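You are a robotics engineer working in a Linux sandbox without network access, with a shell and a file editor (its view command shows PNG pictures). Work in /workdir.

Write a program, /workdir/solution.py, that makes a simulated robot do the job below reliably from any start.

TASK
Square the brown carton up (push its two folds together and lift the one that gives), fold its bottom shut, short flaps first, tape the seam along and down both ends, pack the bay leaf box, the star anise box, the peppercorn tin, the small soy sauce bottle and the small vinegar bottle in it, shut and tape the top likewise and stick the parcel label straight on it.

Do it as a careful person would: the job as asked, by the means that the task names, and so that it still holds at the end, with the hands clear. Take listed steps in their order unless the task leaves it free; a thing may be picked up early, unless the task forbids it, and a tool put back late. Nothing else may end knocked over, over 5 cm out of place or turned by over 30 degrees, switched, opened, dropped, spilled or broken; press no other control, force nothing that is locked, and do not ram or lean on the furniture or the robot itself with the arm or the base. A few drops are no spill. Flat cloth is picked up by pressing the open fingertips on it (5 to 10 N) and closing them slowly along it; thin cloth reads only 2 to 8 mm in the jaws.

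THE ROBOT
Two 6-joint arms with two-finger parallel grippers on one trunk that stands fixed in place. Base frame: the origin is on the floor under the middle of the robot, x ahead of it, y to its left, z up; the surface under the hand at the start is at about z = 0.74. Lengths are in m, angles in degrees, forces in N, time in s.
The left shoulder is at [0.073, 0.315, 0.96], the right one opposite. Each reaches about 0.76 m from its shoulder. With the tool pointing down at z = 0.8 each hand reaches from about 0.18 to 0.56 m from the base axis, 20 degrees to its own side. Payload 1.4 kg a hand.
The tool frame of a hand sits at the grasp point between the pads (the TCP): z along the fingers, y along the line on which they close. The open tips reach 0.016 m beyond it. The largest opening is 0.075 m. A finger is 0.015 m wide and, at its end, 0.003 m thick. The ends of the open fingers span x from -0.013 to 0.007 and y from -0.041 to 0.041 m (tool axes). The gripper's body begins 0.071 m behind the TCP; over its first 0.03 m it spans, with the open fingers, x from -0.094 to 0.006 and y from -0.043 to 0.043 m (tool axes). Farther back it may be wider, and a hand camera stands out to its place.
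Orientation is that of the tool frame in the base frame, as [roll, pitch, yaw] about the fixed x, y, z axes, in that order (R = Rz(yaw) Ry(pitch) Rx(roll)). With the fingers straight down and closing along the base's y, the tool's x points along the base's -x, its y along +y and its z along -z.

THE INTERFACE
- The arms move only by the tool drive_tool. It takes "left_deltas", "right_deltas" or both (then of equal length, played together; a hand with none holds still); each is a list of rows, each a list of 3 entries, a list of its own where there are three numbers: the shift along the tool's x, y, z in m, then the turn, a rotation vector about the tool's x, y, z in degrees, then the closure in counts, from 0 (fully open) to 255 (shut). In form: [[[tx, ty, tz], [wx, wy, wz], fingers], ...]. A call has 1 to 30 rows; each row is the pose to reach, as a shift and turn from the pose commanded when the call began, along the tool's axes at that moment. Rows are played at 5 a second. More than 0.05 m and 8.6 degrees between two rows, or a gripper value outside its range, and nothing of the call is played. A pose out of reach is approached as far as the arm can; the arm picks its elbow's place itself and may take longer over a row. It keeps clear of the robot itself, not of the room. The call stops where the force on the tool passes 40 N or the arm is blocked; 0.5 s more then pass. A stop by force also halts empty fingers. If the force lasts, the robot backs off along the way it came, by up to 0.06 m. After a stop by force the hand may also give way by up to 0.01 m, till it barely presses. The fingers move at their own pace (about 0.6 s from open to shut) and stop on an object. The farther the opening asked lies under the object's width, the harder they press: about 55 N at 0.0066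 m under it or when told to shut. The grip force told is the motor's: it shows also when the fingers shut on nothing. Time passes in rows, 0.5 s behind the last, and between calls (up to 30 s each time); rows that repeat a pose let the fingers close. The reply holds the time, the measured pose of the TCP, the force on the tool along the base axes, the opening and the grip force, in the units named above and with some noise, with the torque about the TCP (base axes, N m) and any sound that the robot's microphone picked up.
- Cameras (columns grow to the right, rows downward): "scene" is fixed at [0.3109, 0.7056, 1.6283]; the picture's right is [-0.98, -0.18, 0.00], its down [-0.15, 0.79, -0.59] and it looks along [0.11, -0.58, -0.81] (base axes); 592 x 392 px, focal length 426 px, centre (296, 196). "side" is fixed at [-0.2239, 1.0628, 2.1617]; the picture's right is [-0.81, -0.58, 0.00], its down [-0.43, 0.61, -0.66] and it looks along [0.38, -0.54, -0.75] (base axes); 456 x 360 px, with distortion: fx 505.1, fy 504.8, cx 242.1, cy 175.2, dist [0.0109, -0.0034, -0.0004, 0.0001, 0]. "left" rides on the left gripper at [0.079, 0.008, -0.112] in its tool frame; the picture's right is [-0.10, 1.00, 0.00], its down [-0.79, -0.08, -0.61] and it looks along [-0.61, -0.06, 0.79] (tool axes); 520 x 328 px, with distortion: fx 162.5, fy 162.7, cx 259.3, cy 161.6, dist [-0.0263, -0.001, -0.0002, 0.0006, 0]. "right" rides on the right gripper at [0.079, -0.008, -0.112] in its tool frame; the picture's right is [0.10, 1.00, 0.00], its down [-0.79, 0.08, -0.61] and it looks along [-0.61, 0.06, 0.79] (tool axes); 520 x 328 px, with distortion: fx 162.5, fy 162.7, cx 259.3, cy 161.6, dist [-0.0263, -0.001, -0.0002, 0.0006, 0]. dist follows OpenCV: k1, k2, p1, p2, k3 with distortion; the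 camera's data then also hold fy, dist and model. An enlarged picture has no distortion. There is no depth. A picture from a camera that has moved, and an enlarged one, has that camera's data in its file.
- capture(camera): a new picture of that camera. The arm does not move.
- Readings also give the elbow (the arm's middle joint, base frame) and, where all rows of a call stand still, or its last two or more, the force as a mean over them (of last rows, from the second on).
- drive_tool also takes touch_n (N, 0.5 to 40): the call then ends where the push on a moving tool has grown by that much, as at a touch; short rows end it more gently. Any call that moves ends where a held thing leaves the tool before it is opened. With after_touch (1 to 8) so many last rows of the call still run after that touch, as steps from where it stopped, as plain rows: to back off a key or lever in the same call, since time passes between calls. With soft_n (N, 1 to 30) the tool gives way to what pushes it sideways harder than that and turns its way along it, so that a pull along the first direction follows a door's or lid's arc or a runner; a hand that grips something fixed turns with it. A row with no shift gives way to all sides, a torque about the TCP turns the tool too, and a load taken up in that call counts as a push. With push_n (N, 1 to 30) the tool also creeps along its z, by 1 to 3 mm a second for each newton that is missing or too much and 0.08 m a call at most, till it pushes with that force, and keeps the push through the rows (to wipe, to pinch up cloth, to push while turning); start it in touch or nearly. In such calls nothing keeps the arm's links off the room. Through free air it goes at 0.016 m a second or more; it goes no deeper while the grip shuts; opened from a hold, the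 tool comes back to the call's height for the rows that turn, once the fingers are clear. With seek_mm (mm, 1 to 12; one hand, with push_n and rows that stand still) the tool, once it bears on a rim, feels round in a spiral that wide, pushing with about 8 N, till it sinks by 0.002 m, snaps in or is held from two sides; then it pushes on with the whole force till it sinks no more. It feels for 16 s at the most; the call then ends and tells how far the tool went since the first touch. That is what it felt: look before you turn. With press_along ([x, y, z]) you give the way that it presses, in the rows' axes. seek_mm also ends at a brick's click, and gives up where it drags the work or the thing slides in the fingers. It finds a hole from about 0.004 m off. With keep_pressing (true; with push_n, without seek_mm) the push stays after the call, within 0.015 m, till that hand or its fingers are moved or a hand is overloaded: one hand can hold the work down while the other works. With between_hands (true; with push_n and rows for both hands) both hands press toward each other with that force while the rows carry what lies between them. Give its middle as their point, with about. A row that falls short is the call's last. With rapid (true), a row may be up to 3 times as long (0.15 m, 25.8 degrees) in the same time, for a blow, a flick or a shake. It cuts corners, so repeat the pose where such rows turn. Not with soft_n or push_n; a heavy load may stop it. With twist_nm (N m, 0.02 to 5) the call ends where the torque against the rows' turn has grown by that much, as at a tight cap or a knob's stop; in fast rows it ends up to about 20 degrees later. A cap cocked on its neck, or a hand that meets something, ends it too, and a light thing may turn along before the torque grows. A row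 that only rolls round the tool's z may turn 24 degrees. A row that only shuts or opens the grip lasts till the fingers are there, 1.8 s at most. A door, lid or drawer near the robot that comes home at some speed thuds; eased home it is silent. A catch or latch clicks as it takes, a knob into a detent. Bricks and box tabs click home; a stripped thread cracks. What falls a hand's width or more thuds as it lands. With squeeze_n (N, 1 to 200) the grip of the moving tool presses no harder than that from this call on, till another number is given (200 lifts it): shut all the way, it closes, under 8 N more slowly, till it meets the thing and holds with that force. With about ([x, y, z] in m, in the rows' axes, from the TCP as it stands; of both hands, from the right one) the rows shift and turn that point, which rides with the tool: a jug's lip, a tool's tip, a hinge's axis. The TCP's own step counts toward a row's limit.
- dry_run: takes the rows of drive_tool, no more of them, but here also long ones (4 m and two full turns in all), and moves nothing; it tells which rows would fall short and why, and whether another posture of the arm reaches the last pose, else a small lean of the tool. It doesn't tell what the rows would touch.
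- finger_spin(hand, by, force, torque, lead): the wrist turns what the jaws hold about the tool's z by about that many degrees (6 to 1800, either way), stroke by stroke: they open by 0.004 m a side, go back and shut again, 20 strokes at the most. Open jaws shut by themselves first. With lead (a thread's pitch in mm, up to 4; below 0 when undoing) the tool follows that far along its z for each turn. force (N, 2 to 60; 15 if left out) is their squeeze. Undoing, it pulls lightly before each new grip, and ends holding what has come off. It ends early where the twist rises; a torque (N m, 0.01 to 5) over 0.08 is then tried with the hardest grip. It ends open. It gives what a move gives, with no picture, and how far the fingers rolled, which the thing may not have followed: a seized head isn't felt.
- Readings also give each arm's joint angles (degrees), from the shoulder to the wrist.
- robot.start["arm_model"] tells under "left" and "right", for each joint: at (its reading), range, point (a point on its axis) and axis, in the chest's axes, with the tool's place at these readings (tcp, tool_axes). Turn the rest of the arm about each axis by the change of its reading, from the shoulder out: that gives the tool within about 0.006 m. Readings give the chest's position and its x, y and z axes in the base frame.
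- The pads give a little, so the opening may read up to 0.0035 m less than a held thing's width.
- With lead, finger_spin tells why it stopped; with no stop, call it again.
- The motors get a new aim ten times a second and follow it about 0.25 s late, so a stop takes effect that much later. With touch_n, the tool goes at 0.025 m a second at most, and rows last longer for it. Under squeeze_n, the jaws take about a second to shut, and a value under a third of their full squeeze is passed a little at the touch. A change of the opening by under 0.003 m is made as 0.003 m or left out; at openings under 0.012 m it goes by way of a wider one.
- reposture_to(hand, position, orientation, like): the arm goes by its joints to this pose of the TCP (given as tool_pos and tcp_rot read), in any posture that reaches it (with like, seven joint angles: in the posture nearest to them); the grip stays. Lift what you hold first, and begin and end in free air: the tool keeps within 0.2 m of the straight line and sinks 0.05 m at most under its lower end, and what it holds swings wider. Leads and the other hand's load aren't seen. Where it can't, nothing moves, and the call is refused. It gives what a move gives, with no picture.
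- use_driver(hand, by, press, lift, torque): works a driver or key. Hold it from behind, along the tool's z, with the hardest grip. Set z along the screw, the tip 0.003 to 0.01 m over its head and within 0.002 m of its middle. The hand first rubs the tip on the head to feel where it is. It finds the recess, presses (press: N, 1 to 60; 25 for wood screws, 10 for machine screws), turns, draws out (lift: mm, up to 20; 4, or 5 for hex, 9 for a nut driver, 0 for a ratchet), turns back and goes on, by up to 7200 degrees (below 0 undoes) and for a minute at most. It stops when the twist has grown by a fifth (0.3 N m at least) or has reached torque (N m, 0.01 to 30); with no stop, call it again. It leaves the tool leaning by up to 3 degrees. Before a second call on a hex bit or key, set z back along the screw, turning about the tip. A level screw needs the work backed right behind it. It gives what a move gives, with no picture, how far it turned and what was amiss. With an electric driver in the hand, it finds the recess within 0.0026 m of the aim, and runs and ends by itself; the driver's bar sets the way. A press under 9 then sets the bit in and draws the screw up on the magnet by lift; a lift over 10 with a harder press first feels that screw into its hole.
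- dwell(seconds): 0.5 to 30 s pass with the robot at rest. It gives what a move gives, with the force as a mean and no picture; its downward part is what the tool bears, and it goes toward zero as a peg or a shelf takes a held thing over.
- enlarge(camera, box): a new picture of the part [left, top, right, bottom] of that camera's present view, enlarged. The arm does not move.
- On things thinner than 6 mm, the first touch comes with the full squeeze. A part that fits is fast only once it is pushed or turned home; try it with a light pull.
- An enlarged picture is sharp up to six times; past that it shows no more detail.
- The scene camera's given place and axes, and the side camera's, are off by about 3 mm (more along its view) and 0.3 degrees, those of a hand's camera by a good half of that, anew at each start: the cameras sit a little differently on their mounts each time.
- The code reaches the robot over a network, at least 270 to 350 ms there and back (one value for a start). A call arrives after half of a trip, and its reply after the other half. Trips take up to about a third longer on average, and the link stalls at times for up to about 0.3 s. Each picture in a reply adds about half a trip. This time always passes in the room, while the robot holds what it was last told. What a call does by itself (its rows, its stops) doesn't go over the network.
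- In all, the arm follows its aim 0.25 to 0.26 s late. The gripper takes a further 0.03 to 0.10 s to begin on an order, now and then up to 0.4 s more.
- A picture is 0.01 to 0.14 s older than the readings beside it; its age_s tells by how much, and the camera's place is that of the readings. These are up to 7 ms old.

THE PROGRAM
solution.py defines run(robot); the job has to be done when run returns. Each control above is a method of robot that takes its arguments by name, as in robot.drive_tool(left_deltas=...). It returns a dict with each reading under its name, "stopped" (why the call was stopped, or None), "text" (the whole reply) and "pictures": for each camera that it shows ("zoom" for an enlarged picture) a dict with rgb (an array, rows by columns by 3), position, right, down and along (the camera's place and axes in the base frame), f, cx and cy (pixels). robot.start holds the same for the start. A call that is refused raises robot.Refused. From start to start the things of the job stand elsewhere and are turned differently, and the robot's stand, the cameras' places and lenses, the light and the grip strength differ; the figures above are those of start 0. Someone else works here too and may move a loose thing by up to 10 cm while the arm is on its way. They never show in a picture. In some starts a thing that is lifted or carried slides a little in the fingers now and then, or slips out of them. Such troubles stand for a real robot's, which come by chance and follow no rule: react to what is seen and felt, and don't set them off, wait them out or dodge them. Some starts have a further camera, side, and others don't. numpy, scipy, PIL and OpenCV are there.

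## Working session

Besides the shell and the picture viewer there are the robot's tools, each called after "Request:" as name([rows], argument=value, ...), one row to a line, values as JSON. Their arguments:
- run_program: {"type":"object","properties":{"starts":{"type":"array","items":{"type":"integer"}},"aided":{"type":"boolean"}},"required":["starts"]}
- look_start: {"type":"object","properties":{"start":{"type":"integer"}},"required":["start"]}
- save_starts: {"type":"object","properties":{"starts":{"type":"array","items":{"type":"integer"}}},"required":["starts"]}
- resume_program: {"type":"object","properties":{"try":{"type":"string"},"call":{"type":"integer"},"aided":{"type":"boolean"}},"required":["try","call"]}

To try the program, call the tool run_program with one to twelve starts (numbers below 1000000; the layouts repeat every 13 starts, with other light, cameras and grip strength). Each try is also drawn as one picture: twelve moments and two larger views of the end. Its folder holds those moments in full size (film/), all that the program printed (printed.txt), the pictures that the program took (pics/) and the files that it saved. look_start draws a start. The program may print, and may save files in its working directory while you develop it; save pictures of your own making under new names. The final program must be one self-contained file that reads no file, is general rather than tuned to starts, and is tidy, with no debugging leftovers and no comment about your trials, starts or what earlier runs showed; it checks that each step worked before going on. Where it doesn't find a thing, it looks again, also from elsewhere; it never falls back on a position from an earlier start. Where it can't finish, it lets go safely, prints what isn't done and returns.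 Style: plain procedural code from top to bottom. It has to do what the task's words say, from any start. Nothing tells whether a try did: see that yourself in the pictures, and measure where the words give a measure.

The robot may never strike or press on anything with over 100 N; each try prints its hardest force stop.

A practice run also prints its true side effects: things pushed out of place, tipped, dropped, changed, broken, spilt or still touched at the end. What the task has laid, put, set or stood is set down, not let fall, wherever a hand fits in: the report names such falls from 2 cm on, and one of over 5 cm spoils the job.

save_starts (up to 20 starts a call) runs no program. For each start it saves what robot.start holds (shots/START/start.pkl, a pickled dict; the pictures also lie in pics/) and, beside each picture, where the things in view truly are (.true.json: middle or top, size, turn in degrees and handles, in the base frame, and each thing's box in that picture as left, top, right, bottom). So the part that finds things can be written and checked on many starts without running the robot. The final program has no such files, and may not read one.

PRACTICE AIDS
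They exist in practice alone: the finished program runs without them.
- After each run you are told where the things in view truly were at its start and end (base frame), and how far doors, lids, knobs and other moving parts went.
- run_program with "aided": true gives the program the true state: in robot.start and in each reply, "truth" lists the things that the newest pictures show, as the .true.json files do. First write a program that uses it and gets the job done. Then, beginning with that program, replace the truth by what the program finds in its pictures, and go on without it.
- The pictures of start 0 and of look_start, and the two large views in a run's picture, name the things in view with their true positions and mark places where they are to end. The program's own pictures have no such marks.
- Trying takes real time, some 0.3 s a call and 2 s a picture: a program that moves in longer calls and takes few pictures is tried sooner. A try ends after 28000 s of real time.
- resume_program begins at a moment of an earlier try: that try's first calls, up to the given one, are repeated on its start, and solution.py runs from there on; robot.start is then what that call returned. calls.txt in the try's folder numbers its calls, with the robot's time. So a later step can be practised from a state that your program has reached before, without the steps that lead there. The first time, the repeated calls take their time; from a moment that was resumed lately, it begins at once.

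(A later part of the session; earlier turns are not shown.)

Request:
run_program(starts=[96,1009,1003,1001,1002,140,141,142,1004,1007], aided=true)

```text
start 96: the program ran to its end; ended at 1912 s after 946 calls; force stops 0; side effects: none; picture: runs/113_start96/film.png
truly, at the start (base frame, m): brown carton middle [0.398, 0.0, 0.742], turned -98.0 degrees; bay leaf box middle [0.588, 0.371, 0.76], turned 159.0 degrees; brown carton inside top [0.354, 0.007, 0.818], turned -98.0 degrees; star anise box middle [0.542, 0.249, 0.764], turned 159.0 degrees; peppercorn tin middle [0.451, 0.241, 0.772], turned 159.0 degrees; small soy sauce bottle middle [0.523, 0.438, 0.784], turned 159.0 degrees; small vinegar bottle middle [0.486, 0.34, 0.784], turned 159.0 degrees; parcel label middle [0.444, -0.51, 0.815], turned -90.0 degrees; brown carton back bottom flap middle [0.289, -0.135, 0.751], turned to 0.0 degrees (shut 90.0, open 0.0); brown carton right bottom flap middle [0.288, -0.171, 0.744], turned to -0.0 degrees (shut 90.0, open 0.0); brown carton back wall middle [0.377, -0.148, 0.751], turned to 178.0 degrees (shut 90.0, open 0.0); brown carton front bottom flap middle [0.31, 0.013, 0.742], turned to 0.0 degrees (shut 90.0, open 0.0); brown carton left bottom flap middle [0.319, 0.047, 0.748], turned to 0.0 degrees (shut 90.0, open 0.0); brown carton right wall middle [0.372, -0.183, 0.744], turned to 2.0 degrees (shut 90.0, open 0.0); brown carton left wall middle [0.403, 0.035, 0.748], turned to 2.0 degrees (shut 90.0, open 0.0); brown carton back top flap middle [0.465, -0.161, 0.751], turned to 0.0 degrees (shut 90.0, open 0.0)
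truly, at the end (base frame, m): brown carton middle [0.455, -0.106, 0.792], turned -178.0 degrees; bay leaf box middle [0.506, 0.003, 0.803], turned 94.0 degrees; brown carton inside top [0.452, -0.029, 0.748], turned -178.0 degrees; star anise box middle [0.514, 0.008, 0.767], turned 94.0 degrees; peppercorn tin middle [0.527, -0.063, 0.775], turned 141.0 degrees; small soy sauce bottle middle [0.449, -0.054, 0.784], turned 134.0 degrees; small vinegar bottle middle [0.436, -0.003, 0.784], turned -78.0 degrees; parcel label middle [0.443, -0.058, 0.845], turned -90.0 degrees; red tape gun middle [0.425, -0.349, 0.769], turned 1.0 degrees; label feeder middle [0.47, -0.51, 0.777], turned -90.0 degrees; brown carton front top flap middle [0.453, -0.067, 0.843], turned to 90.1 degrees (shut 90.0, open 0.0); brown carton right top flap middle [0.378, -0.031, 0.835], turned to 96.4 degrees (shut 90.0, open 0.0); goods tray middle [0.526, 0.325, 0.746], turned 159.0 degrees; brown carton right wall middle [0.34, -0.033, 0.792], turned to 89.6 degrees (shut 90.0, open 0.0); brown carton back wall middle [0.448, 0.048, 0.792], turned to 90.4 degrees (shut 90.0, open 0.0); brown carton back top flap middle [0.45, 0.01, 0.843], turned to 90.1 degrees (shut 90.0, open 0.0)
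truly, parts that move: brown carton back bottom flap turns from 90 (shut) to 0 (open) degrees: 0 at the start, -3.3 to 90.3 on the way, 90 at the end; brown carton right bottom flap turns from 90 (shut) to 0 (open) degrees: -0 at the start, -0.3 to 110.5 on the way, 89.7 at the end; brown carton back wall turns from 90 (shut) to 0 (open) degrees: 178 at the start, 45.5 to 178 on the way, 90.4 at the end; brown carton front bottom flap turns from 90 (shut) to 0 (open) degrees: 0 at the start, -0.1 to 90.3 on the way, 90 at the end; brown carton left bottom flap turns from 90 (shut) to 0 (open) degrees: 0 at the start, 0 to 157.7 on the way, 89.7 at the end; brown carton right wall turns from 90 (shut) to 0 (open) degrees: 2 at the start, 2 to 134.5 on the way, 89.6 at the end; brown carton left wall turns from 90 (shut) to 0 (open) degrees: 2 at the start, 2 to 134.5 on the way, 89.6 at the end; brown carton back top flap turns from 90 (shut) to 0 (open) degrees: 0 at the start, -1.8 to 90.3 on the way, 90.1 at the end
Could not pack the goods: the arm stopped in row 12 (left hand): the held thing left the tool; the commanded pose is now the measured one.
Could not tape its top: the arm stopped in row 6 (right hand): the held thing left the tool; the commanded pose is now the measured one.
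The carton is packed, taped and labelled.

start 1009: the program ran to its end; ended at 1894 s after 927 calls; force stops 0; side effects: none; picture: runs/113_start1009/film.png
truly, at the start (base frame, m): brown carton middle [0.41, 0.2, 0.742], turned -90.0 degrees; bay leaf box middle [0.483, 0.465, 0.76], turned 18.0 degrees; brown carton inside top [0.365, 0.2, 0.818], turned -90.0 degrees; star anise box middle [0.443, 0.589, 0.764], turned 18.0 degrees; peppercorn tin middle [0.509, 0.652, 0.772], turned 18.0 degrees; small soy sauce bottle middle [0.575, 0.452, 0.784], turned 18.0 degrees; small vinegar bottle middle [0.543, 0.553, 0.784], turned 18.0 degrees; parcel label middle [0.389, -0.308, 0.815], turned -101.0 degrees; brown carton back bottom flap middle [0.321, 0.05, 0.751], turned to 0.0 degrees (shut 90.0, open 0.0); brown carton back wall middle [0.41, 0.05, 0.751], turned to 178.0 degrees (shut 90.0, open 0.0); red tape gun middle [0.409, -0.12, 0.769], turned -7.0 degrees; brown carton front bottom flap middle [0.321, 0.2, 0.742], turned to 0.0 degrees (shut 90.0, open 0.0); brown carton back top flap middle [0.499, 0.05, 0.751], turned to 0.0 degrees (shut 90.0, open 0.0); brown carton left bottom flap middle [0.325, 0.235, 0.748], turned to 0.0 degrees (shut 90.0, open 0.0); brown carton left wall middle [0.41, 0.235, 0.748], turned to 2.0 degrees (shut 90.0, open 0.0); brown carton front top flap middle [0.499, 0.2, 0.742], turned to 0.0 degrees (shut 90.0, open 0.0)
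truly, at the end (base frame, m): brown carton middle [0.428, 0.006, 0.792], turned 156.0 degrees; bay leaf box middle [0.516, 0.082, 0.763], turned -112.0 degrees; brown carton inside top [0.458, 0.076, 0.748], turned 156.0 degrees; star anise box middle [0.524, 0.076, 0.799], turned -113.0 degrees; peppercorn tin middle [0.502, 0.003, 0.775], turned -17.0 degrees; small soy sauce bottle middle [0.456, 0.106, 0.784], turned -158.0 degrees; small vinegar bottle middle [0.443, 0.053, 0.784], turned -160.0 degrees; parcel label middle [0.442, 0.046, 0.845], turned -115.0 degrees; label feeder middle [0.414, -0.313, 0.777], turned -101.0 degrees; brown carton right top flap middle [0.391, 0.106, 0.839], turned to 89.8 degrees (shut 90.0, open 0.0); brown carton right wall middle [0.356, 0.121, 0.792], turned to 89.8 degrees (shut 90.0, open 0.0); brown carton back top flap middle [0.474, 0.112, 0.843], turned to 90.1 degrees (shut 90.0, open 0.0); red tape gun middle [0.405, -0.122, 0.769], turned -7.0 degrees; brown carton back wall middle [0.489, 0.147, 0.792], turned to 90.2 degrees (shut 90.0, open 0.0); brown carton front top flap middle [0.443, 0.041, 0.843], turned to 90.1 degrees (shut 90.0, open 0.0); brown carton back bottom flap middle [0.474, 0.112, 0.742], turned to 90.0 degrees (shut 90.0, open 0.0)
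truly, parts that move: brown carton back bottom flap turns from 90 (shut) to 0 (open) degrees: 0 at the start, -2.4 to 90.3 on the way, 90 at the end; brown carton back wall turns from 90 (shut) to 0 (open) degrees: 178 at the start, 45 to 178 on the way, 90.2 at the end; brown carton front bottom flap turns from 90 (shut) to 0 (open) degrees: 0 at the start, -1.5 to 90.3 on the way, 90 at the end; brown carton back top flap turns from 90 (shut) to 0 (open) degrees: 0 at the start, -0.2 to 90.3 on the way, 90.1 at the end; brown carton left bottom flap turns from 90 (shut) to 0 (open) degrees: 0 at the start, -0.1 to 146.7 on the way, 89.7 at the end; brown carton left wall turns from 90 (shut) to 0 (open) degrees: 2 at the start, 2 to 135 on the way, 89.8 at the end; brown carton front top flap turns from 90 (shut) to 0 (open) degrees: 0 at the start, -1.5 to 90.3 on the way, 90.1 at the end; brown carton left top flap turns from 90 (shut) to 0 (open) degrees: 0 at the start, -1.9 to 104.2 on the way, 89.8 at the end
The carton is packed, taped and labelled.

start 1003: the program ran to its end; ended at 1842 s after 903 calls; force stops 0; side effects: none; picture: runs/113_start1003/film.png
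truly, at the start (base frame, m): bay leaf box middle [0.653, 0.414, 0.76], turned 132.0 degrees; brown carton inside top [0.465, 0.1, 0.818], turned -90.0 degrees; star anise box middle [0.556, 0.327, 0.764], turned 132.0 degrees; peppercorn tin middle [0.472, 0.36, 0.772], turned 132.0 degrees; small soy sauce bottle middle [0.625, 0.503, 0.784], turned 132.0 degrees; small vinegar bottle middle [0.548, 0.433, 0.784], turned 132.0 degrees; parcel label middle [0.477, -0.403, 0.815], turned -99.0 degrees; brown carton back bottom flap middle [0.421, -0.05, 0.751], turned to 0.0 degrees (shut 90.0, open 0.0); brown carton front bottom flap middle [0.421, 0.1, 0.742], turned to 0.0 degrees (shut 90.0, open 0.0); brown carton left bottom flap middle [0.425, 0.135, 0.748], turned to 0.0 degrees (shut 90.0, open 0.0); brown carton back wall middle [0.51, -0.05, 0.751], turned to 178.0 degrees (shut 90.0, open 0.0); brown carton right wall middle [0.51, -0.085, 0.744], turned to 2.0 degrees (shut 90.0, open 0.0); brown carton left wall middle [0.51, 0.135, 0.748], turned to 2.0 degrees (shut 90.0, open 0.0); brown carton back top flap middle [0.599, -0.05, 0.751], turned to 0.0 degrees (shut 90.0, open 0.0); brown carton front top flap middle [0.599, 0.1, 0.742], turned to 0.0 degrees (shut 90.0, open 0.0); red tape gun middle [0.53, -0.259, 0.769], turned 0.0 degrees
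truly, at the end (base frame, m): brown carton middle [0.509, -0.086, 0.792], turned -174.0 degrees; bay leaf box middle [0.559, 0.015, 0.803], turned 98.0 degrees; brown carton inside top [0.501, -0.009, 0.748], turned -174.0 degrees; star anise box middle [0.555, 0.024, 0.767], turned 98.0 degrees; peppercorn tin middle [0.579, -0.047, 0.775], turned -163.0 degrees; small soy sauce bottle middle [0.495, -0.038, 0.784], turned -22.0 degrees; small vinegar bottle middle [0.482, 0.014, 0.786], turned 12.0 degrees; parcel label middle [0.507, -0.036, 0.845], turned -84.0 degrees; label feeder middle [0.502, -0.407, 0.777], turned -99.0 degrees; red tape gun middle [0.525, -0.258, 0.769], turned 0.0 degrees; brown carton right top flap middle [0.427, -0.017, 0.835], turned to 96.4 degrees (shut 90.0, open 0.0); brown carton right wall middle [0.389, -0.021, 0.792], turned to 89.5 degrees (shut 90.0, open 0.0); brown carton front top flap middle [0.505, -0.048, 0.843], turned to 90.1 degrees (shut 90.0, open 0.0); brown carton back wall middle [0.491, 0.067, 0.792], turned to 90.5 degrees (shut 90.0, open 0.0); goods tray middle [0.576, 0.402, 0.746], turned 132.0 degrees; brown carton back top flap middle [0.495, 0.029, 0.843], turned to 89.9 degrees (shut 90.0, open 0.0)
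truly, parts that move: brown carton back bottom flap turns from 90 (shut) to 0 (open) degrees: 0 at the start, -4.3 to 90.3 on the way, 90 at the end; brown carton front bottom flap turns from 90 (shut) to 0 (open) degrees: 0 at the start, -0.1 to 90.3 on the way, 90 at the end; brown carton left bottom flap turns from 90 (shut) to 0 (open) degrees: 0 at the start, -1.2 to 152.3 on the way, 89.7 at the end; brown carton back wall turns from 90 (shut) to 0 (open) degrees: 178 at the start, 45 to 178 on the way, 90.5 at the end; brown carton right wall turns from 90 (shut) to 0 (open) degrees: 2 at the start, 2 to 135 on the way, 89.5 at the end; brown carton left wall turns from 90 (shut) to 0 (open) degrees: 2 at the start, 2 to 135 on the way, 89.5 at the end; brown carton back top flap turns from 90 (shut) to 0 (open) degrees: 0 at the start, -0.4 to 90.1 on the way, 89.9 at the end; brown carton front top flap turns from 90 (shut) to 0 (open) degrees: 0 at the start, -1.2 to 90.3 on the way, 90.1 at the end
The carton is packed, taped and labelled.

start 1001: the program ran to its end; ended at 1814 s after 904 calls; force stops 0; side effects: none; picture: runs/113_start1001/film.png
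truly, at the start (base frame, m): brown carton middle [0.419, 0.047, 0.742], turned -91.0 degrees; bay leaf box middle [0.67, 0.404, 0.76], turned 139.0 degrees; brown carton inside top [0.375, 0.048, 0.818], turned -91.0 degrees; star anise box middle [0.585, 0.306, 0.764], turned 139.0 degrees; peppercorn tin middle [0.497, 0.33, 0.772], turned 139.0 degrees; small soy sauce bottle middle [0.633, 0.49, 0.784], turned 139.0 degrees; small vinegar bottle middle [0.564, 0.411, 0.784], turned 139.0 degrees; parcel label middle [0.461, -0.459, 0.815], turned -94.0 degrees; brown carton back bottom flap middle [0.327, -0.1, 0.751], turned to 0.0 degrees (shut 90.0, open 0.0); brown carton front bottom flap middle [0.331, 0.049, 0.742], turned to 0.0 degrees (shut 90.0, open 0.0); brown carton left bottom flap middle [0.335, 0.084, 0.748], turned to 0.0 degrees (shut 90.0, open 0.0); brown carton back wall middle [0.416, -0.103, 0.751], turned to 178.0 degrees (shut 90.0, open 0.0); brown carton left wall middle [0.42, 0.082, 0.748], turned to 2.0 degrees (shut 90.0, open 0.0); brown carton back top flap middle [0.504, -0.105, 0.751], turned to 0.0 degrees (shut 90.0, open 0.0); brown carton front top flap middle [0.508, 0.045, 0.742], turned to 0.0 degrees (shut 90.0, open 0.0); brown carton left top flap middle [0.505, 0.08, 0.748], turned to 0.0 degrees (shut 90.0, open 0.0)
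truly, at the end (base frame, m): brown carton middle [0.506, -0.133, 0.792], turned -174.0 degrees; bay leaf box middle [0.548, -0.027, 0.803], turned 96.0 degrees; brown carton inside top [0.498, -0.057, 0.748], turned -174.0 degrees; star anise box middle [0.557, -0.024, 0.767], turned 96.0 degrees; peppercorn tin middle [0.575, -0.094, 0.775], turned -151.0 degrees; small soy sauce bottle middle [0.492, -0.086, 0.784], turned -174.0 degrees; small vinegar bottle middle [0.48, -0.034, 0.784], turned -109.0 degrees; parcel label middle [0.499, -0.091, 0.845], turned -82.0 degrees; red tape gun middle [0.463, -0.286, 0.769], turned -4.0 degrees; label feeder middle [0.487, -0.46, 0.777], turned -94.0 degrees; brown carton right top flap middle [0.424, -0.065, 0.835], turned to 96.3 degrees (shut 90.0, open 0.0); brown carton right wall middle [0.386, -0.069, 0.792], turned to 89.5 degrees (shut 90.0, open 0.0); brown carton front top flap middle [0.502, -0.095, 0.843], turned to 90.1 degrees (shut 90.0, open 0.0); brown carton back top flap middle [0.493, -0.018, 0.843], turned to 90.1 degrees (shut 90.0, open 0.0); goods tray middle [0.596, 0.383, 0.746], turned 139.0 degrees; brown carton front bottom flap middle [0.502, -0.095, 0.742], turned to 90.0 degrees (shut 90.0, open 0.0)
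truly, parts that move: brown carton back bottom flap turns from 90 (shut) to 0 (open) degrees: 0 at the start, -2.1 to 90.3 on the way, 90 at the end; brown carton front bottom flap turns from 90 (shut) to 0 (open) degrees: 0 at the start, 0 to 90.3 on the way, 90 at the end; brown carton left bottom flap turns from 90 (shut) to 0 (open) degrees: 0 at the start, -0.5 to 152.8 on the way, 89.7 at the end; brown carton back wall turns from 90 (shut) to 0 (open) degrees: 178 at the start, 45 to 178 on the way, 90.5 at the end; brown carton left wall turns from 90 (shut) to 0 (open) degrees: 2 at the start, 2 to 135 on the way, 89.5 at the end; brown carton back top flap turns from 90 (shut) to 0 (open) degrees: 0 at the start, 0 to 90.2 on the way, 90.1 at the end; brown carton front top flap turns from 90 (shut) to 0 (open) degrees: 0 at the start, -1.6 to 90.3 on the way, 90.1 at the end; brown carton left top flap turns from 90 (shut) to 0 (open) degrees: 0 at the start, -1.9 to 104.2 on the way, 89.8 at the end
The carton is packed, taped and labelled.

start 1002: the program ran to its end; ended at 1853 s after 983 calls; force stops 0; side effects: none; picture: runs/113_start1002/film.png
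truly, at the start (base frame, m): brown carton middle [0.515, 0.101, 0.742], turned -90.0 degrees; bay leaf box middle [0.564, 0.352, 0.76], turned 41.0 degrees; brown carton inside top [0.47, 0.102, 0.818], turned -90.0 degrees; star anise box middle [0.479, 0.451, 0.764], turned 41.0 degrees; peppercorn tin middle [0.515, 0.535, 0.772], turned 41.0 degrees; small soy sauce bottle middle [0.653, 0.377, 0.784], turned 41.0 degrees; small vinegar bottle middle [0.585, 0.456, 0.784], turned 41.0 degrees; parcel label middle [0.494, -0.41, 0.815], turned -90.0 degrees; label feeder middle [0.52, -0.41, 0.777], turned -90.0 degrees; red tape gun middle [0.462, -0.25, 0.769], turned 9.0 degrees; brown carton back bottom flap middle [0.425, -0.048, 0.751], turned to 0.0 degrees (shut 90.0, open 0.0)
truly, at the end (base frame, m): brown carton middle [0.472, -0.107, 0.792], turned -174.0 degrees; bay leaf box middle [0.516, -0.001, 0.803], turned 95.0 degrees; brown carton inside top [0.464, -0.031, 0.748], turned -174.0 degrees; star anise box middle [0.524, 0.003, 0.767], turned 97.0 degrees; peppercorn tin middle [0.543, -0.068, 0.775], turned 81.0 degrees; small soy sauce bottle middle [0.463, -0.057, 0.784], turned -99.0 degrees; small vinegar bottle middle [0.447, -0.006, 0.784], turned -74.0 degrees; parcel label middle [0.469, -0.068, 0.845], turned -85.0 degrees; red tape gun middle [0.45, -0.251, 0.769], turned 10.0 degrees; label feeder middle [0.52, -0.41, 0.777], turned -90.0 degrees; brown carton right top flap middle [0.39, -0.039, 0.837], turned to 92.6 degrees (shut 90.0, open 0.0); brown carton front top flap middle [0.468, -0.069, 0.843], turned to 90.2 degrees (shut 90.0, open 0.0); brown carton right wall middle [0.352, -0.043, 0.792], turned to 89.7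 degrees (shut 90.0, open 0.0); goods tray middle [0.537, 0.421, 0.746], turned 36.0 degrees; brown carton back wall middle [0.455, 0.046, 0.793], turned to 90.3 degrees (shut 90.0, open 0.0); brown carton back top flap middle [0.459, 0.008, 0.843], turned to 90.1 degrees (shut 90.0, open 0.0)
truly, parts that move: brown carton back bottom flap turns from 90 (shut) to 0 (open) degrees: 0 at the start, -3.1 to 90.3 on the way, 89.9 at the end; brown carton back wall turns from 90 (shut) to 0 (open) degrees: 178 at the start, 45 to 178 on the way, 90.3 at the end; brown carton left bottom flap turns from 90 (shut) to 0 (open) degrees: 0 at the start, -0.4 to 147.8 on the way, 89.7 at the end; brown carton front bottom flap turns from 90 (shut) to 0 (open) degrees: 0 at the start, -0.5 to 90.3 on the way, 89.9 at the end; brown carton left wall turns from 90 (shut) to 0 (open) degrees: 2 at the start, 2 to 135 on the way, 89.7 at the end; brown carton left top flap turns from 90 (shut) to 0 (open) degrees: 0 at the start, -2.3 to 104.1 on the way, 89.9 at the end; brown carton right bottom flap turns from 90 (shut) to 0 (open) degrees: -0 at the start, -1 to 107.5 on the way, 89.7 at the end; brown carton right wall turns from 90 (shut) to 0 (open) degrees: 2 at the start, 2 to 135 on the way, 89.7 at the end
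Could not pack the goods: the arm stopped in row 6 (left hand): the held thing left the tool; the commanded pose is now the measured one.
The carton is packed, taped and labelled.

start 140: the program ran to its end; ended at 1742 s after 848 calls; force stops 0; side effects: none; picture: runs/113_start140/film.png
truly, at the start (base frame, m): brown carton middle [0.41, 0.05, 0.742], turned -90.0 degrees; bay leaf box middle [0.439, 0.399, 0.76], turned 177.0 degrees; brown carton inside top [0.365, 0.05, 0.818], turned -90.0 degrees; star anise box middle [0.433, 0.269, 0.764], turned 177.0 degrees; peppercorn tin middle [0.349, 0.233, 0.772], turned 177.0 degrees; small soy sauce bottle middle [0.357, 0.443, 0.784], turned 177.0 degrees; small vinegar bottle middle [0.352, 0.338, 0.784], turned 177.0 degrees; parcel label middle [0.445, -0.462, 0.815], turned -86.0 degrees; brown carton back bottom flap middle [0.321, -0.1, 0.751], turned to 0.0 degrees (shut 90.0, open 0.0); goods tray middle [0.394, 0.336, 0.746], turned 177.0 degrees; brown carton front bottom flap middle [0.321, 0.05, 0.742], turned to 0.0 degrees (shut 90.0, open 0.0); brown carton left bottom flap middle [0.325, 0.085, 0.748], turned to 0.0 degrees (shut 90.0, open 0.0); brown carton back wall middle [0.41, -0.1, 0.751], turned to 178.0 degrees (shut 90.0, open 0.0); brown carton left wall middle [0.41, 0.085, 0.748], turned to 2.0 degrees (shut 90.0, open 0.0); brown carton back top flap middle [0.499, -0.1, 0.751], turned to 0.0 degrees (shut 90.0, open 0.0); brown carton front top flap middle [0.499, 0.05, 0.742], turned to 0.0 degrees (shut 90.0, open 0.0)
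truly, at the end (base frame, m): brown carton middle [0.462, -0.136, 0.792], turned -165.0 degrees; bay leaf box middle [0.486, -0.022, 0.803], turned 105.0 degrees; brown carton inside top [0.442, -0.062, 0.748], turned -165.0 degrees; peppercorn tin middle [0.524, -0.086, 0.775], turned 168.0 degrees; small soy sauce bottle middle [0.441, -0.09, 0.784], turned -106.0 degrees; small vinegar bottle middle [0.422, -0.041, 0.784], turned -75.0 degrees; parcel label middle [0.447, -0.089, 0.845], turned -74.0 degrees; goods tray middle [0.394, 0.336, 0.746], turned 177.0 degrees; red tape gun middle [0.427, -0.303, 0.769], turned -3.0 degrees; brown carton right top flap middle [0.37, -0.081, 0.836], turned to 94.4 degrees (shut 90.0, open 0.0); brown carton right wall middle [0.333, -0.091, 0.792], turned to 89.7 degrees (shut 90.0, open 0.0); label feeder middle [0.47, -0.461, 0.777], turned -86.0 degrees; brown carton front top flap middle [0.452, -0.099, 0.843], turned to 90.1 degrees (shut 90.0, open 0.0); brown carton back top flap middle [0.431, -0.024, 0.843], turned to 90.1 degrees (shut 90.0, open 0.0); brown carton front bottom flap middle [0.452, -0.099, 0.742], turned to 90.0 degrees (shut 90.0, open 0.0); brown carton left top flap middle [0.512, -0.043, 0.839], turned to 89.8 degrees (shut 90.0, open 0.0)
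truly, parts that move: brown carton back bottom flap turns from 90 (shut) to 0 (open) degrees: 0 at the start, -1.5 to 90.3 on the way, 90 at the end; brown carton front bottom flap turns from 90 (shut) to 0 (open) degrees: 0 at the start, -0.8 to 90.3 on the way, 90 at the end; brown carton left bottom flap turns from 90 (shut) to 0 (open) degrees: 0 at the start, -0.3 to 148.4 on the way, 89.7 at the end; brown carton back wall turns from 90 (shut) to 0 (open) degrees: 178 at the start, 45 to 178 on the way, 90.3 at the end; brown carton left wall turns from 90 (shut) to 0 (open) degrees: 2 at the start, 2 to 135 on the way, 89.7 at the end; brown carton back top flap turns from 90 (shut) to 0 (open) degrees: 0 at the start, -0.4 to 90.3 on the way, 90.1 at the end; brown carton front top flap turns from 90 (shut) to 0 (open) degrees: 0 at the start, -1.8 to 90.3 on the way, 90.1 at the end; brown carton left top flap turns from 90 (shut) to 0 (open) degrees: 0 at the start, -1.1 to 103.4 on the way, 89.8 at the end
The carton is packed, taped and labelled.

start 141: the program ran to its end; ended at 1884 s after 946 calls; force stops 0; side effects: none; picture: runs/113_start141/film.png
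truly, at the start (base frame, m): brown carton middle [0.46, 0.15, 0.742], turned -90.0 degrees; bay leaf box middle [0.403, 0.52, 0.76], turned -93.0 degrees; brown carton inside top [0.415, 0.15, 0.818], turned -90.0 degrees; star anise box middle [0.533, 0.513, 0.764], turned -93.0 degrees; peppercorn tin middle [0.568, 0.429, 0.772], turned -93.0 degrees; small soy sauce bottle middle [0.358, 0.439, 0.784], turned -93.0 degrees; small vinegar bottle middle [0.463, 0.433, 0.784], turned -93.0 degrees; parcel label middle [0.484, -0.368, 0.815], turned -76.0 degrees; label feeder middle [0.509, -0.362, 0.777], turned -76.0 degrees; red tape gun middle [0.452, -0.18, 0.769], turned -1.0 degrees; goods tray middle [0.466, 0.475, 0.746], turned -93.0 degrees; brown carton right bottom flap middle [0.375, -0.035, 0.744], turned to -0.0 degrees (shut 90.0, open 0.0); brown carton back bottom flap middle [0.371, 0.0, 0.751], turned to 0.0 degrees (shut 90.0, open 0.0); brown carton back wall middle [0.46, 0.0, 0.751], turned to 178.0 degrees (shut 90.0, open 0.0)
truly, at the end (base frame, m): brown carton middle [0.469, -0.042, 0.792], turned -174.0 degrees; bay leaf box middle [0.509, 0.066, 0.763], turned -86.0 degrees; brown carton inside top [0.462, 0.034, 0.748], turned -174.0 degrees; star anise box middle [0.515, 0.064, 0.799], turned -85.0 degrees; peppercorn tin middle [0.534, -0.007, 0.775], turned -165.0 degrees; small soy sauce bottle middle [0.445, 0.06, 0.786], turned -21.0 degrees; small vinegar bottle middle [0.455, 0.007, 0.784], turned 148.0 degrees; parcel label middle [0.465, 0.014, 0.845], turned -81.0 degrees; label feeder middle [0.509, -0.362, 0.777], turned -76.0 degrees; red tape gun middle [0.452, -0.181, 0.769], turned -1.0 degrees; goods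 tray middle [0.466, 0.475, 0.746], turned -93.0 degrees; brown carton back wall middle [0.453, 0.11, 0.792], turned to 90.5 degrees (shut 90.0, open 0.0); brown carton back top flap middle [0.457, 0.072, 0.843], turned to 90.0 degrees (shut 90.0, open 0.0); brown carton right top flap middle [0.388, 0.027, 0.836], turned to 95.4 degrees (shut 90.0, open 0.0); brown carton right wall middle [0.35, 0.023, 0.792], turned to 89.5 degrees (shut 90.0, open 0.0); brown carton front top flap middle [0.466, -0.004, 0.843], turned to 90.1 degrees (shut 90.0, open 0.0)
truly, parts that move: brown carton right bottom flap turns from 90 (shut) to 0 (open) degrees: -0 at the start, -1.6 to 110 on the way, 89.7 at the end; brown carton back bottom flap turns from 90 (shut) to 0 (open) degrees: 0 at the start, -2.2 to 90.3 on the way, 90 at the end; brown carton back wall turns from 90 (shut) to 0 (open) degrees: 178 at the start, 45 to 178 on the way, 90.5 at the end; brown carton left bottom flap turns from 90 (shut) to 0 (open) degrees: 0 at the start, -1 to 153.8 on the way, 89.7 at the end; brown carton front bottom flap turns from 90 (shut) to 0 (open) degrees: 0 at the start, 0 to 90.4 on the way, 90 at the end; brown carton left wall turns from 90 (shut) to 0 (open) degrees: 2 at the start, 2 to 135 on the way, 89.5 at the end; brown carton left top flap turns from 90 (shut) to 0 (open) degrees: 0 at the start, -2.4 to 104.2 on the way, 89.7 at the end; brown carton front top flap turns from 90 (shut) to 0 (open) degrees: 0 at the start, -1.8 to 90.4 on the way, 90.1 at the end
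The carton is packed, taped and labelled.

start 142: the program ran to its end; ended at 1801 s after 861 calls; force stops 0; side effects: none; picture: runs/113_start142/film.png
truly, at the start (base frame, m): bay leaf box middle [0.535, 0.319, 0.76], turned 48.0 degrees; brown carton inside top [0.462, 0.064, 0.818], turned -101.0 degrees; star anise box middle [0.439, 0.406, 0.764], turned 48.0 degrees; peppercorn tin middle [0.464, 0.494, 0.772], turned 48.0 degrees; small soy sauce bottle middle [0.621, 0.354, 0.784], turned 48.0 degrees; small vinegar bottle middle [0.543, 0.424, 0.784], turned 48.0 degrees; parcel label middle [0.494, -0.46, 0.815], turned -90.0 degrees; red tape gun middle [0.451, -0.284, 0.769], turned -5.0 degrees; label feeder middle [0.52, -0.46, 0.777], turned -90.0 degrees; brown carton right bottom flap middle [0.386, -0.109, 0.744], turned to -0.0 degrees (shut 90.0, open 0.0); brown carton back bottom flap middle [0.39, -0.074, 0.751], turned to 0.0 degrees (shut 90.0, open 0.0); goods tray middle [0.515, 0.393, 0.746], turned 48.0 degrees; brown carton back wall middle [0.477, -0.092, 0.751], turned to 178.0 degrees (shut 90.0, open 0.0)
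truly, at the end (base frame, m): brown carton middle [0.459, -0.098, 0.792], turned 174.0 degrees; bay leaf box middle [0.524, -0.004, 0.803], turned 81.0 degrees; brown carton inside top [0.468, -0.022, 0.748], turned 174.0 degrees; star anise box middle [0.531, -0.003, 0.767], turned 84.0 degrees; peppercorn tin middle [0.532, -0.075, 0.775], turned 94.0 degrees; small soy sauce bottle middle [0.46, -0.049, 0.784], turned -55.0 degrees; small vinegar bottle middle [0.456, 0.004, 0.784], turned -88.0 degrees; parcel label middle [0.471, -0.051, 0.845], turned -96.0 degrees; red tape gun middle [0.438, -0.285, 0.769], turned -5.0 degrees; goods tray middle [0.515, 0.393, 0.746], turned 48.0 degrees; label feeder middle [0.52, -0.46, 0.777], turned -90.0 degrees; brown carton front top flap middle [0.463, -0.06, 0.843], turned to 90.1 degrees (shut 90.0, open 0.0); brown carton right top flap middle [0.394, -0.013, 0.839], turned to 91.0 degrees (shut 90.0, open 0.0); brown carton right wall middle [0.356, -0.009, 0.792], turned to 89.6 degrees (shut 90.0, open 0.0); brown carton back wall middle [0.475, 0.055, 0.792], turned to 90.4 degrees (shut 90.0, open 0.0); brown carton back top flap middle [0.471, 0.017, 0.843], turned to 90.1 degrees (shut 90.0, open 0.0)
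truly, parts that move: brown carton right bottom flap turns from 90 (shut) to 0 (open) degrees: -0 at the start, -0.8 to 109.8 on the way, 89.7 at the end; brown carton back bottom flap turns from 90 (shut) to 0 (open) degrees: 0 at the start, -4 to 90.3 on the way, 90 at the end; brown carton back wall turns from 90 (shut) to 0 (open) degrees: 178 at the start, 45 to 178 on the way, 90.4 at the end; brown carton back top flap turns from 90 (shut) to 0 (open) degrees: 0 at the start, -0.1 to 90.3 on the way, 90.1 at the end; brown carton left bottom flap turns from 90 (shut) to 0 (open) degrees: 0 at the start, -0.6 to 148 on the way, 89.7 at the end; brown carton front bottom flap turns from 90 (shut) to 0 (open) degrees: 0 at the start, -0.1 to 90.3 on the way, 90 at the end; brown carton left wall turns from 90 (shut) to 0 (open) degrees: 2 at the start, 2 to 135 on the way, 89.6 at the end; brown carton right wall turns from 90 (shut) to 0 (open) degrees: 2 at the start, 2 to 135 on the way, 89.6 at the end
The carton is packed, taped and labelled.

start 1004: the program ran to its end; ended at 1882 s after 978 calls; force stops 1, the hardest at 40 N; side effects: none; picture: runs/113_start1004/film.png
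truly, at the start (base frame, m): bay leaf box middle [0.612, 0.527, 0.76], turned 118.0 degrees; brown carton inside top [0.365, 0.2, 0.818], turned -90.0 degrees; star anise box middle [0.497, 0.467, 0.764], turned 118.0 degrees; peppercorn tin middle [0.423, 0.521, 0.772], turned 118.0 degrees; small soy sauce bottle middle [0.609, 0.62, 0.784], turned 118.0 degrees; small vinegar bottle middle [0.516, 0.571, 0.784], turned 118.0 degrees; parcel label middle [0.444, -0.31, 0.815], turned -90.0 degrees; brown carton back bottom flap middle [0.321, 0.05, 0.751], turned to 0.0 degrees (shut 90.0, open 0.0); brown carton back wall middle [0.41, 0.05, 0.751], turned to 178.0 degrees (shut 90.0, open 0.0); brown carton front bottom flap middle [0.321, 0.2, 0.742], turned to 0.0 degrees (shut 90.0, open 0.0); red tape gun middle [0.43, -0.16, 0.769], turned 0.0 degrees; brown carton back top flap middle [0.499, 0.05, 0.751], turned to 0.0 degrees (shut 90.0, open 0.0); brown carton left bottom flap middle [0.325, 0.235, 0.748], turned to 0.0 degrees (shut 90.0, open 0.0); brown carton left wall middle [0.41, 0.235, 0.748], turned to 2.0 degrees (shut 90.0, open 0.0); brown carton front top flap middle [0.499, 0.2, 0.742], turned to 0.0 degrees (shut 90.0, open 0.0); brown carton left top flap middle [0.495, 0.235, 0.748], turned to 0.0 degrees (shut 90.0, open 0.0)
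truly, at the end (base frame, m): brown carton middle [0.427, -0.037, 0.792], turned 175.0 degrees; bay leaf box middle [0.49, 0.06, 0.803], turned 86.0 degrees; brown carton inside top [0.433, 0.04, 0.748], turned 175.0 degrees; star anise box middle [0.497, 0.062, 0.767], turned 86.0 degrees; peppercorn tin middle [0.502, -0.01, 0.775], turned 146.0 degrees; small soy sauce bottle middle [0.425, 0.015, 0.784], turned -68.0 degrees; small vinegar bottle middle [0.422, 0.066, 0.784], turned -41.0 degrees; parcel label middle [0.431, 0.014, 0.845], turned -96.0 degrees; label feeder middle [0.47, -0.31, 0.777], turned -90.0 degrees; brown carton right top flap middle [0.36, 0.046, 0.839], turned to 89.9 degrees (shut 90.0, open 0.0); brown carton back top flap middle [0.436, 0.079, 0.843], turned to 90.1 degrees (shut 90.0, open 0.0); red tape gun middle [0.425, -0.162, 0.769], turned 0.0 degrees; brown carton back wall middle [0.439, 0.117, 0.792], turned to 90.3 degrees (shut 90.0, open 0.0); brown carton right wall middle [0.322, 0.05, 0.792], turned to 89.7 degrees (shut 90.0, open 0.0); brown carton back bottom flap middle [0.436, 0.079, 0.742], turned to 90.0 degrees (shut 90.0, open 0.0); brown carton front top flap middle [0.43, 0.002, 0.843], turned to 90.1 degrees (shut 90.0, open 0.0)
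truly, parts that move: brown carton back bottom flap turns from 90 (shut) to 0 (open) degrees: 0 at the start, -1.7 to 90.3 on the way, 90 at the end; brown carton back wall turns from 90 (shut) to 0 (open) degrees: 178 at the start, 45 to 178 on the way, 90.3 at the end; brown carton front bottom flap turns from 90 (shut) to 0 (open) degrees: 0 at the start, -0.1 to 90.3 on the way, 90 at the end; brown carton back top flap turns from 90 (shut) to 0 (open) degrees: 0 at the start, -0.6 to 90.3 on the way, 90.1 at the end; brown carton left bottom flap turns from 90 (shut) to 0 (open) degrees: 0 at the start, 0 to 153.1 on the way, 89.7 at the end; brown carton left wall turns from 90 (shut) to 0 (open) degrees: 2 at the start, 2 to 135 on the way, 89.7 at the end; brown carton front top flap turns from 90 (shut) to 0 (open) degrees: 0 at the start, -1.5 to 90.3 on the way, 90.1 at the end; brown carton left top flap turns from 90 (shut) to 0 (open) degrees: 0 at the start, -1.2 to 104.3 on the way, 89.8 at the end
Could not put the tape gun back: the arm stopped in row 1 (right hand): the force on the tool passed its limit at 40 N (the readings are from after the stop); the commanded pose is now the measured one.
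The carton is packed, taped and labelled.

start 1007: the program ran to its end; ended at 1910 s after 940 calls; force stops 0; side effects: none; picture: runs/113_start1007/film.png
truly, at the start (base frame, m): brown carton middle [0.407, -0.001, 0.742], turned -88.0 degrees; bay leaf box middle [0.612, 0.324, 0.76], turned 118.0 degrees; brown carton inside top [0.362, -0.002, 0.818], turned -88.0 degrees; star anise box middle [0.497, 0.263, 0.764], turned 118.0 degrees; peppercorn tin middle [0.423, 0.316, 0.772], turned 118.0 degrees; small soy sauce bottle middle [0.608, 0.417, 0.784], turned 118.0 degrees; small vinegar bottle middle [0.515, 0.368, 0.784], turned 118.0 degrees; parcel label middle [0.418, -0.51, 0.815], turned -83.0 degrees; label feeder middle [0.444, -0.507, 0.777], turned -83.0 degrees; red tape gun middle [0.421, -0.321, 0.769], turned -2.0 degrees; brown carton back bottom flap middle [0.324, -0.154, 0.751], turned to 0.0 degrees (shut 90.0, open 0.0); brown carton back wall middle [0.412, -0.151, 0.751], turned to 178.0 degrees (shut 90.0, open 0.0); brown carton back top flap middle [0.501, -0.147, 0.751], turned to 0.0 degrees (shut 90.0, open 0.0)
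truly, at the end (base frame, m): brown carton middle [0.469, -0.159, 0.792], turned -166.0 degrees; bay leaf box middle [0.5, -0.045, 0.803], turned 103.0 degrees; brown carton inside top [0.451, -0.084, 0.748], turned -166.0 degrees; star anise box middle [0.509, -0.042, 0.767], turned 104.0 degrees; peppercorn tin middle [0.533, -0.111, 0.775], turned -177.0 degrees; small soy sauce bottle middle [0.448, -0.112, 0.784], turned 37.0 degrees; small vinegar bottle middle [0.431, -0.064, 0.784], turned -121.0 degrees; parcel label middle [0.451, -0.115, 0.845], turned -74.0 degrees; red tape gun middle [0.422, -0.326, 0.769], turned -2.0 degrees; brown carton right top flap middle [0.379, -0.102, 0.835], turned to 96.7 degrees (shut 90.0, open 0.0); brown carton right wall middle [0.342, -0.11, 0.792], turned to 89.6 degrees (shut 90.0, open 0.0); brown carton front top flap middle [0.46, -0.122, 0.843], turned to 90.2 degrees (shut 90.0, open 0.0); label feeder middle [0.444, -0.507, 0.777], turned -83.0 degrees; brown carton back top flap middle [0.441, -0.047, 0.843], turned to 90.1 degrees (shut 90.0, open 0.0); goods tray middle [0.535, 0.33, 0.746], turned 118.0 degrees; brown carton front bottom flap middle [0.46, -0.122, 0.742], turned to 90.0 degrees (shut 90.0, open 0.0)
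truly, parts that move: brown carton back bottom flap turns from 90 (shut) to 0 (open) degrees: 0 at the start, -1 to 90.1 on the way, 90 at the end; brown carton back wall turns from 90 (shut) to 0 (open) degrees: 178 at the start, 45 to 178 on the way, 90.4 at the end; brown carton back top flap turns from 90 (shut) to 0 (open) degrees: 0 at the start, -1.8 to 90.3 on the way, 90.1 at the end; brown carton front bottom flap turns from 90 (shut) to 0 (open) degrees: 0 at the start, -0.1 to 90.3 on the way, 90 at the end; brown carton left bottom flap turns from 90 (shut) to 0 (open) degrees: 0 at the start, -0.3 to 154.2 on the way, 89.7 at the end; brown carton left wall turns from 90 (shut) to 0 (open) degrees: 2 at the start, 2 to 135 on the way, 89.6 at the end; brown carton left top flap turns from 90 (shut) to 0 (open) degrees: 0 at the start, -2.5 to 103.9 on the way, 89.8 at the end; brown carton right wall turns from 90 (shut) to 0 (open) degrees: 2 at the start, 2 to 135 on the way, 89.6 at the end
The carton is packed, taped and labelled.
```

```bash
cd /workdir && ls && grep -h droop runs/113_*/log.txt | head -40 && ls runs | tail -15
```

```text
__pycache__
dev
exp
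final_v1.py
last.sh
mk.py
new
new_bak102
new_bak103
new_bak104
new_bak107
new_bak108
new_bak110
old
pics
runs
shots
solution.py
src
start0
sum.sh
tmp
x
droop [3 -2] 0.7 1.03
droop [3 -1] 0.9 0.88
droop [-2 -1] -0.4 1.1
droop [-1 -1] -0.6 0.93
droop [-4 -1] 1.1 0.98
droop [-3 -3] 0.6 0.85
droop [-7 -1] 1.3 0.96
droop [-6 -1] 1.1 0.84
droop [4 -1] 5.4 0.92
droop [5 0] 5.7 0.82
droop [0 -2] 3.1 0.99
droop [0 -2] 3.3 0.87
droop [-2 -1] 2.3 1.02
droop [-2 -1] 5.3 0.91
droop [-5 -1] 3.3 0.99
droop [-6 -2] 3.9 0.85
droop [-3 -1] 3.2 1.01
droop [-3 -1] 3.4 0.87
droop [-2 1] -0.0 1.05
droop [-2 1] -0.3 0.93
droop [-1 0] -1.8 1.04
droop [0 0] 1.1 0.94
droop [-1 0] 1.9 1.04
droop [0 0] 1.4 0.92
droop [1 0] 2.5 1.0
droop [2 0] 2.7 0.88
droop [-3 -1] 1.2 1.03
droop [-2 0] 4.6 0.94
droop [0 0] 5.2 1.02
droop [1 0] 5.0 0.91
droop [-7 -1] 1.1 1.03
droop [-6 0] 0.7 0.87
droop [-6 0] 2.3 1.02
droop [-6 -1] 2.3 0.87
droop [2 -1] 1.2 0.89
droop [2 -1] 6.3 0.8
droop [0 -1] 3.4 0.89
droop [0 -1] 7.9 0.81
droop [1 -1] 2.2 0.88
droop [1 -1] 4.7 0.78
111_start99
112_start1003
112_start1009
112_start92
112_start96
113_start1001
113_start1002
113_start1003
113_start1004
113_start1007
113_start1009
113_start140
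113_start141
113_start142
113_start96
```

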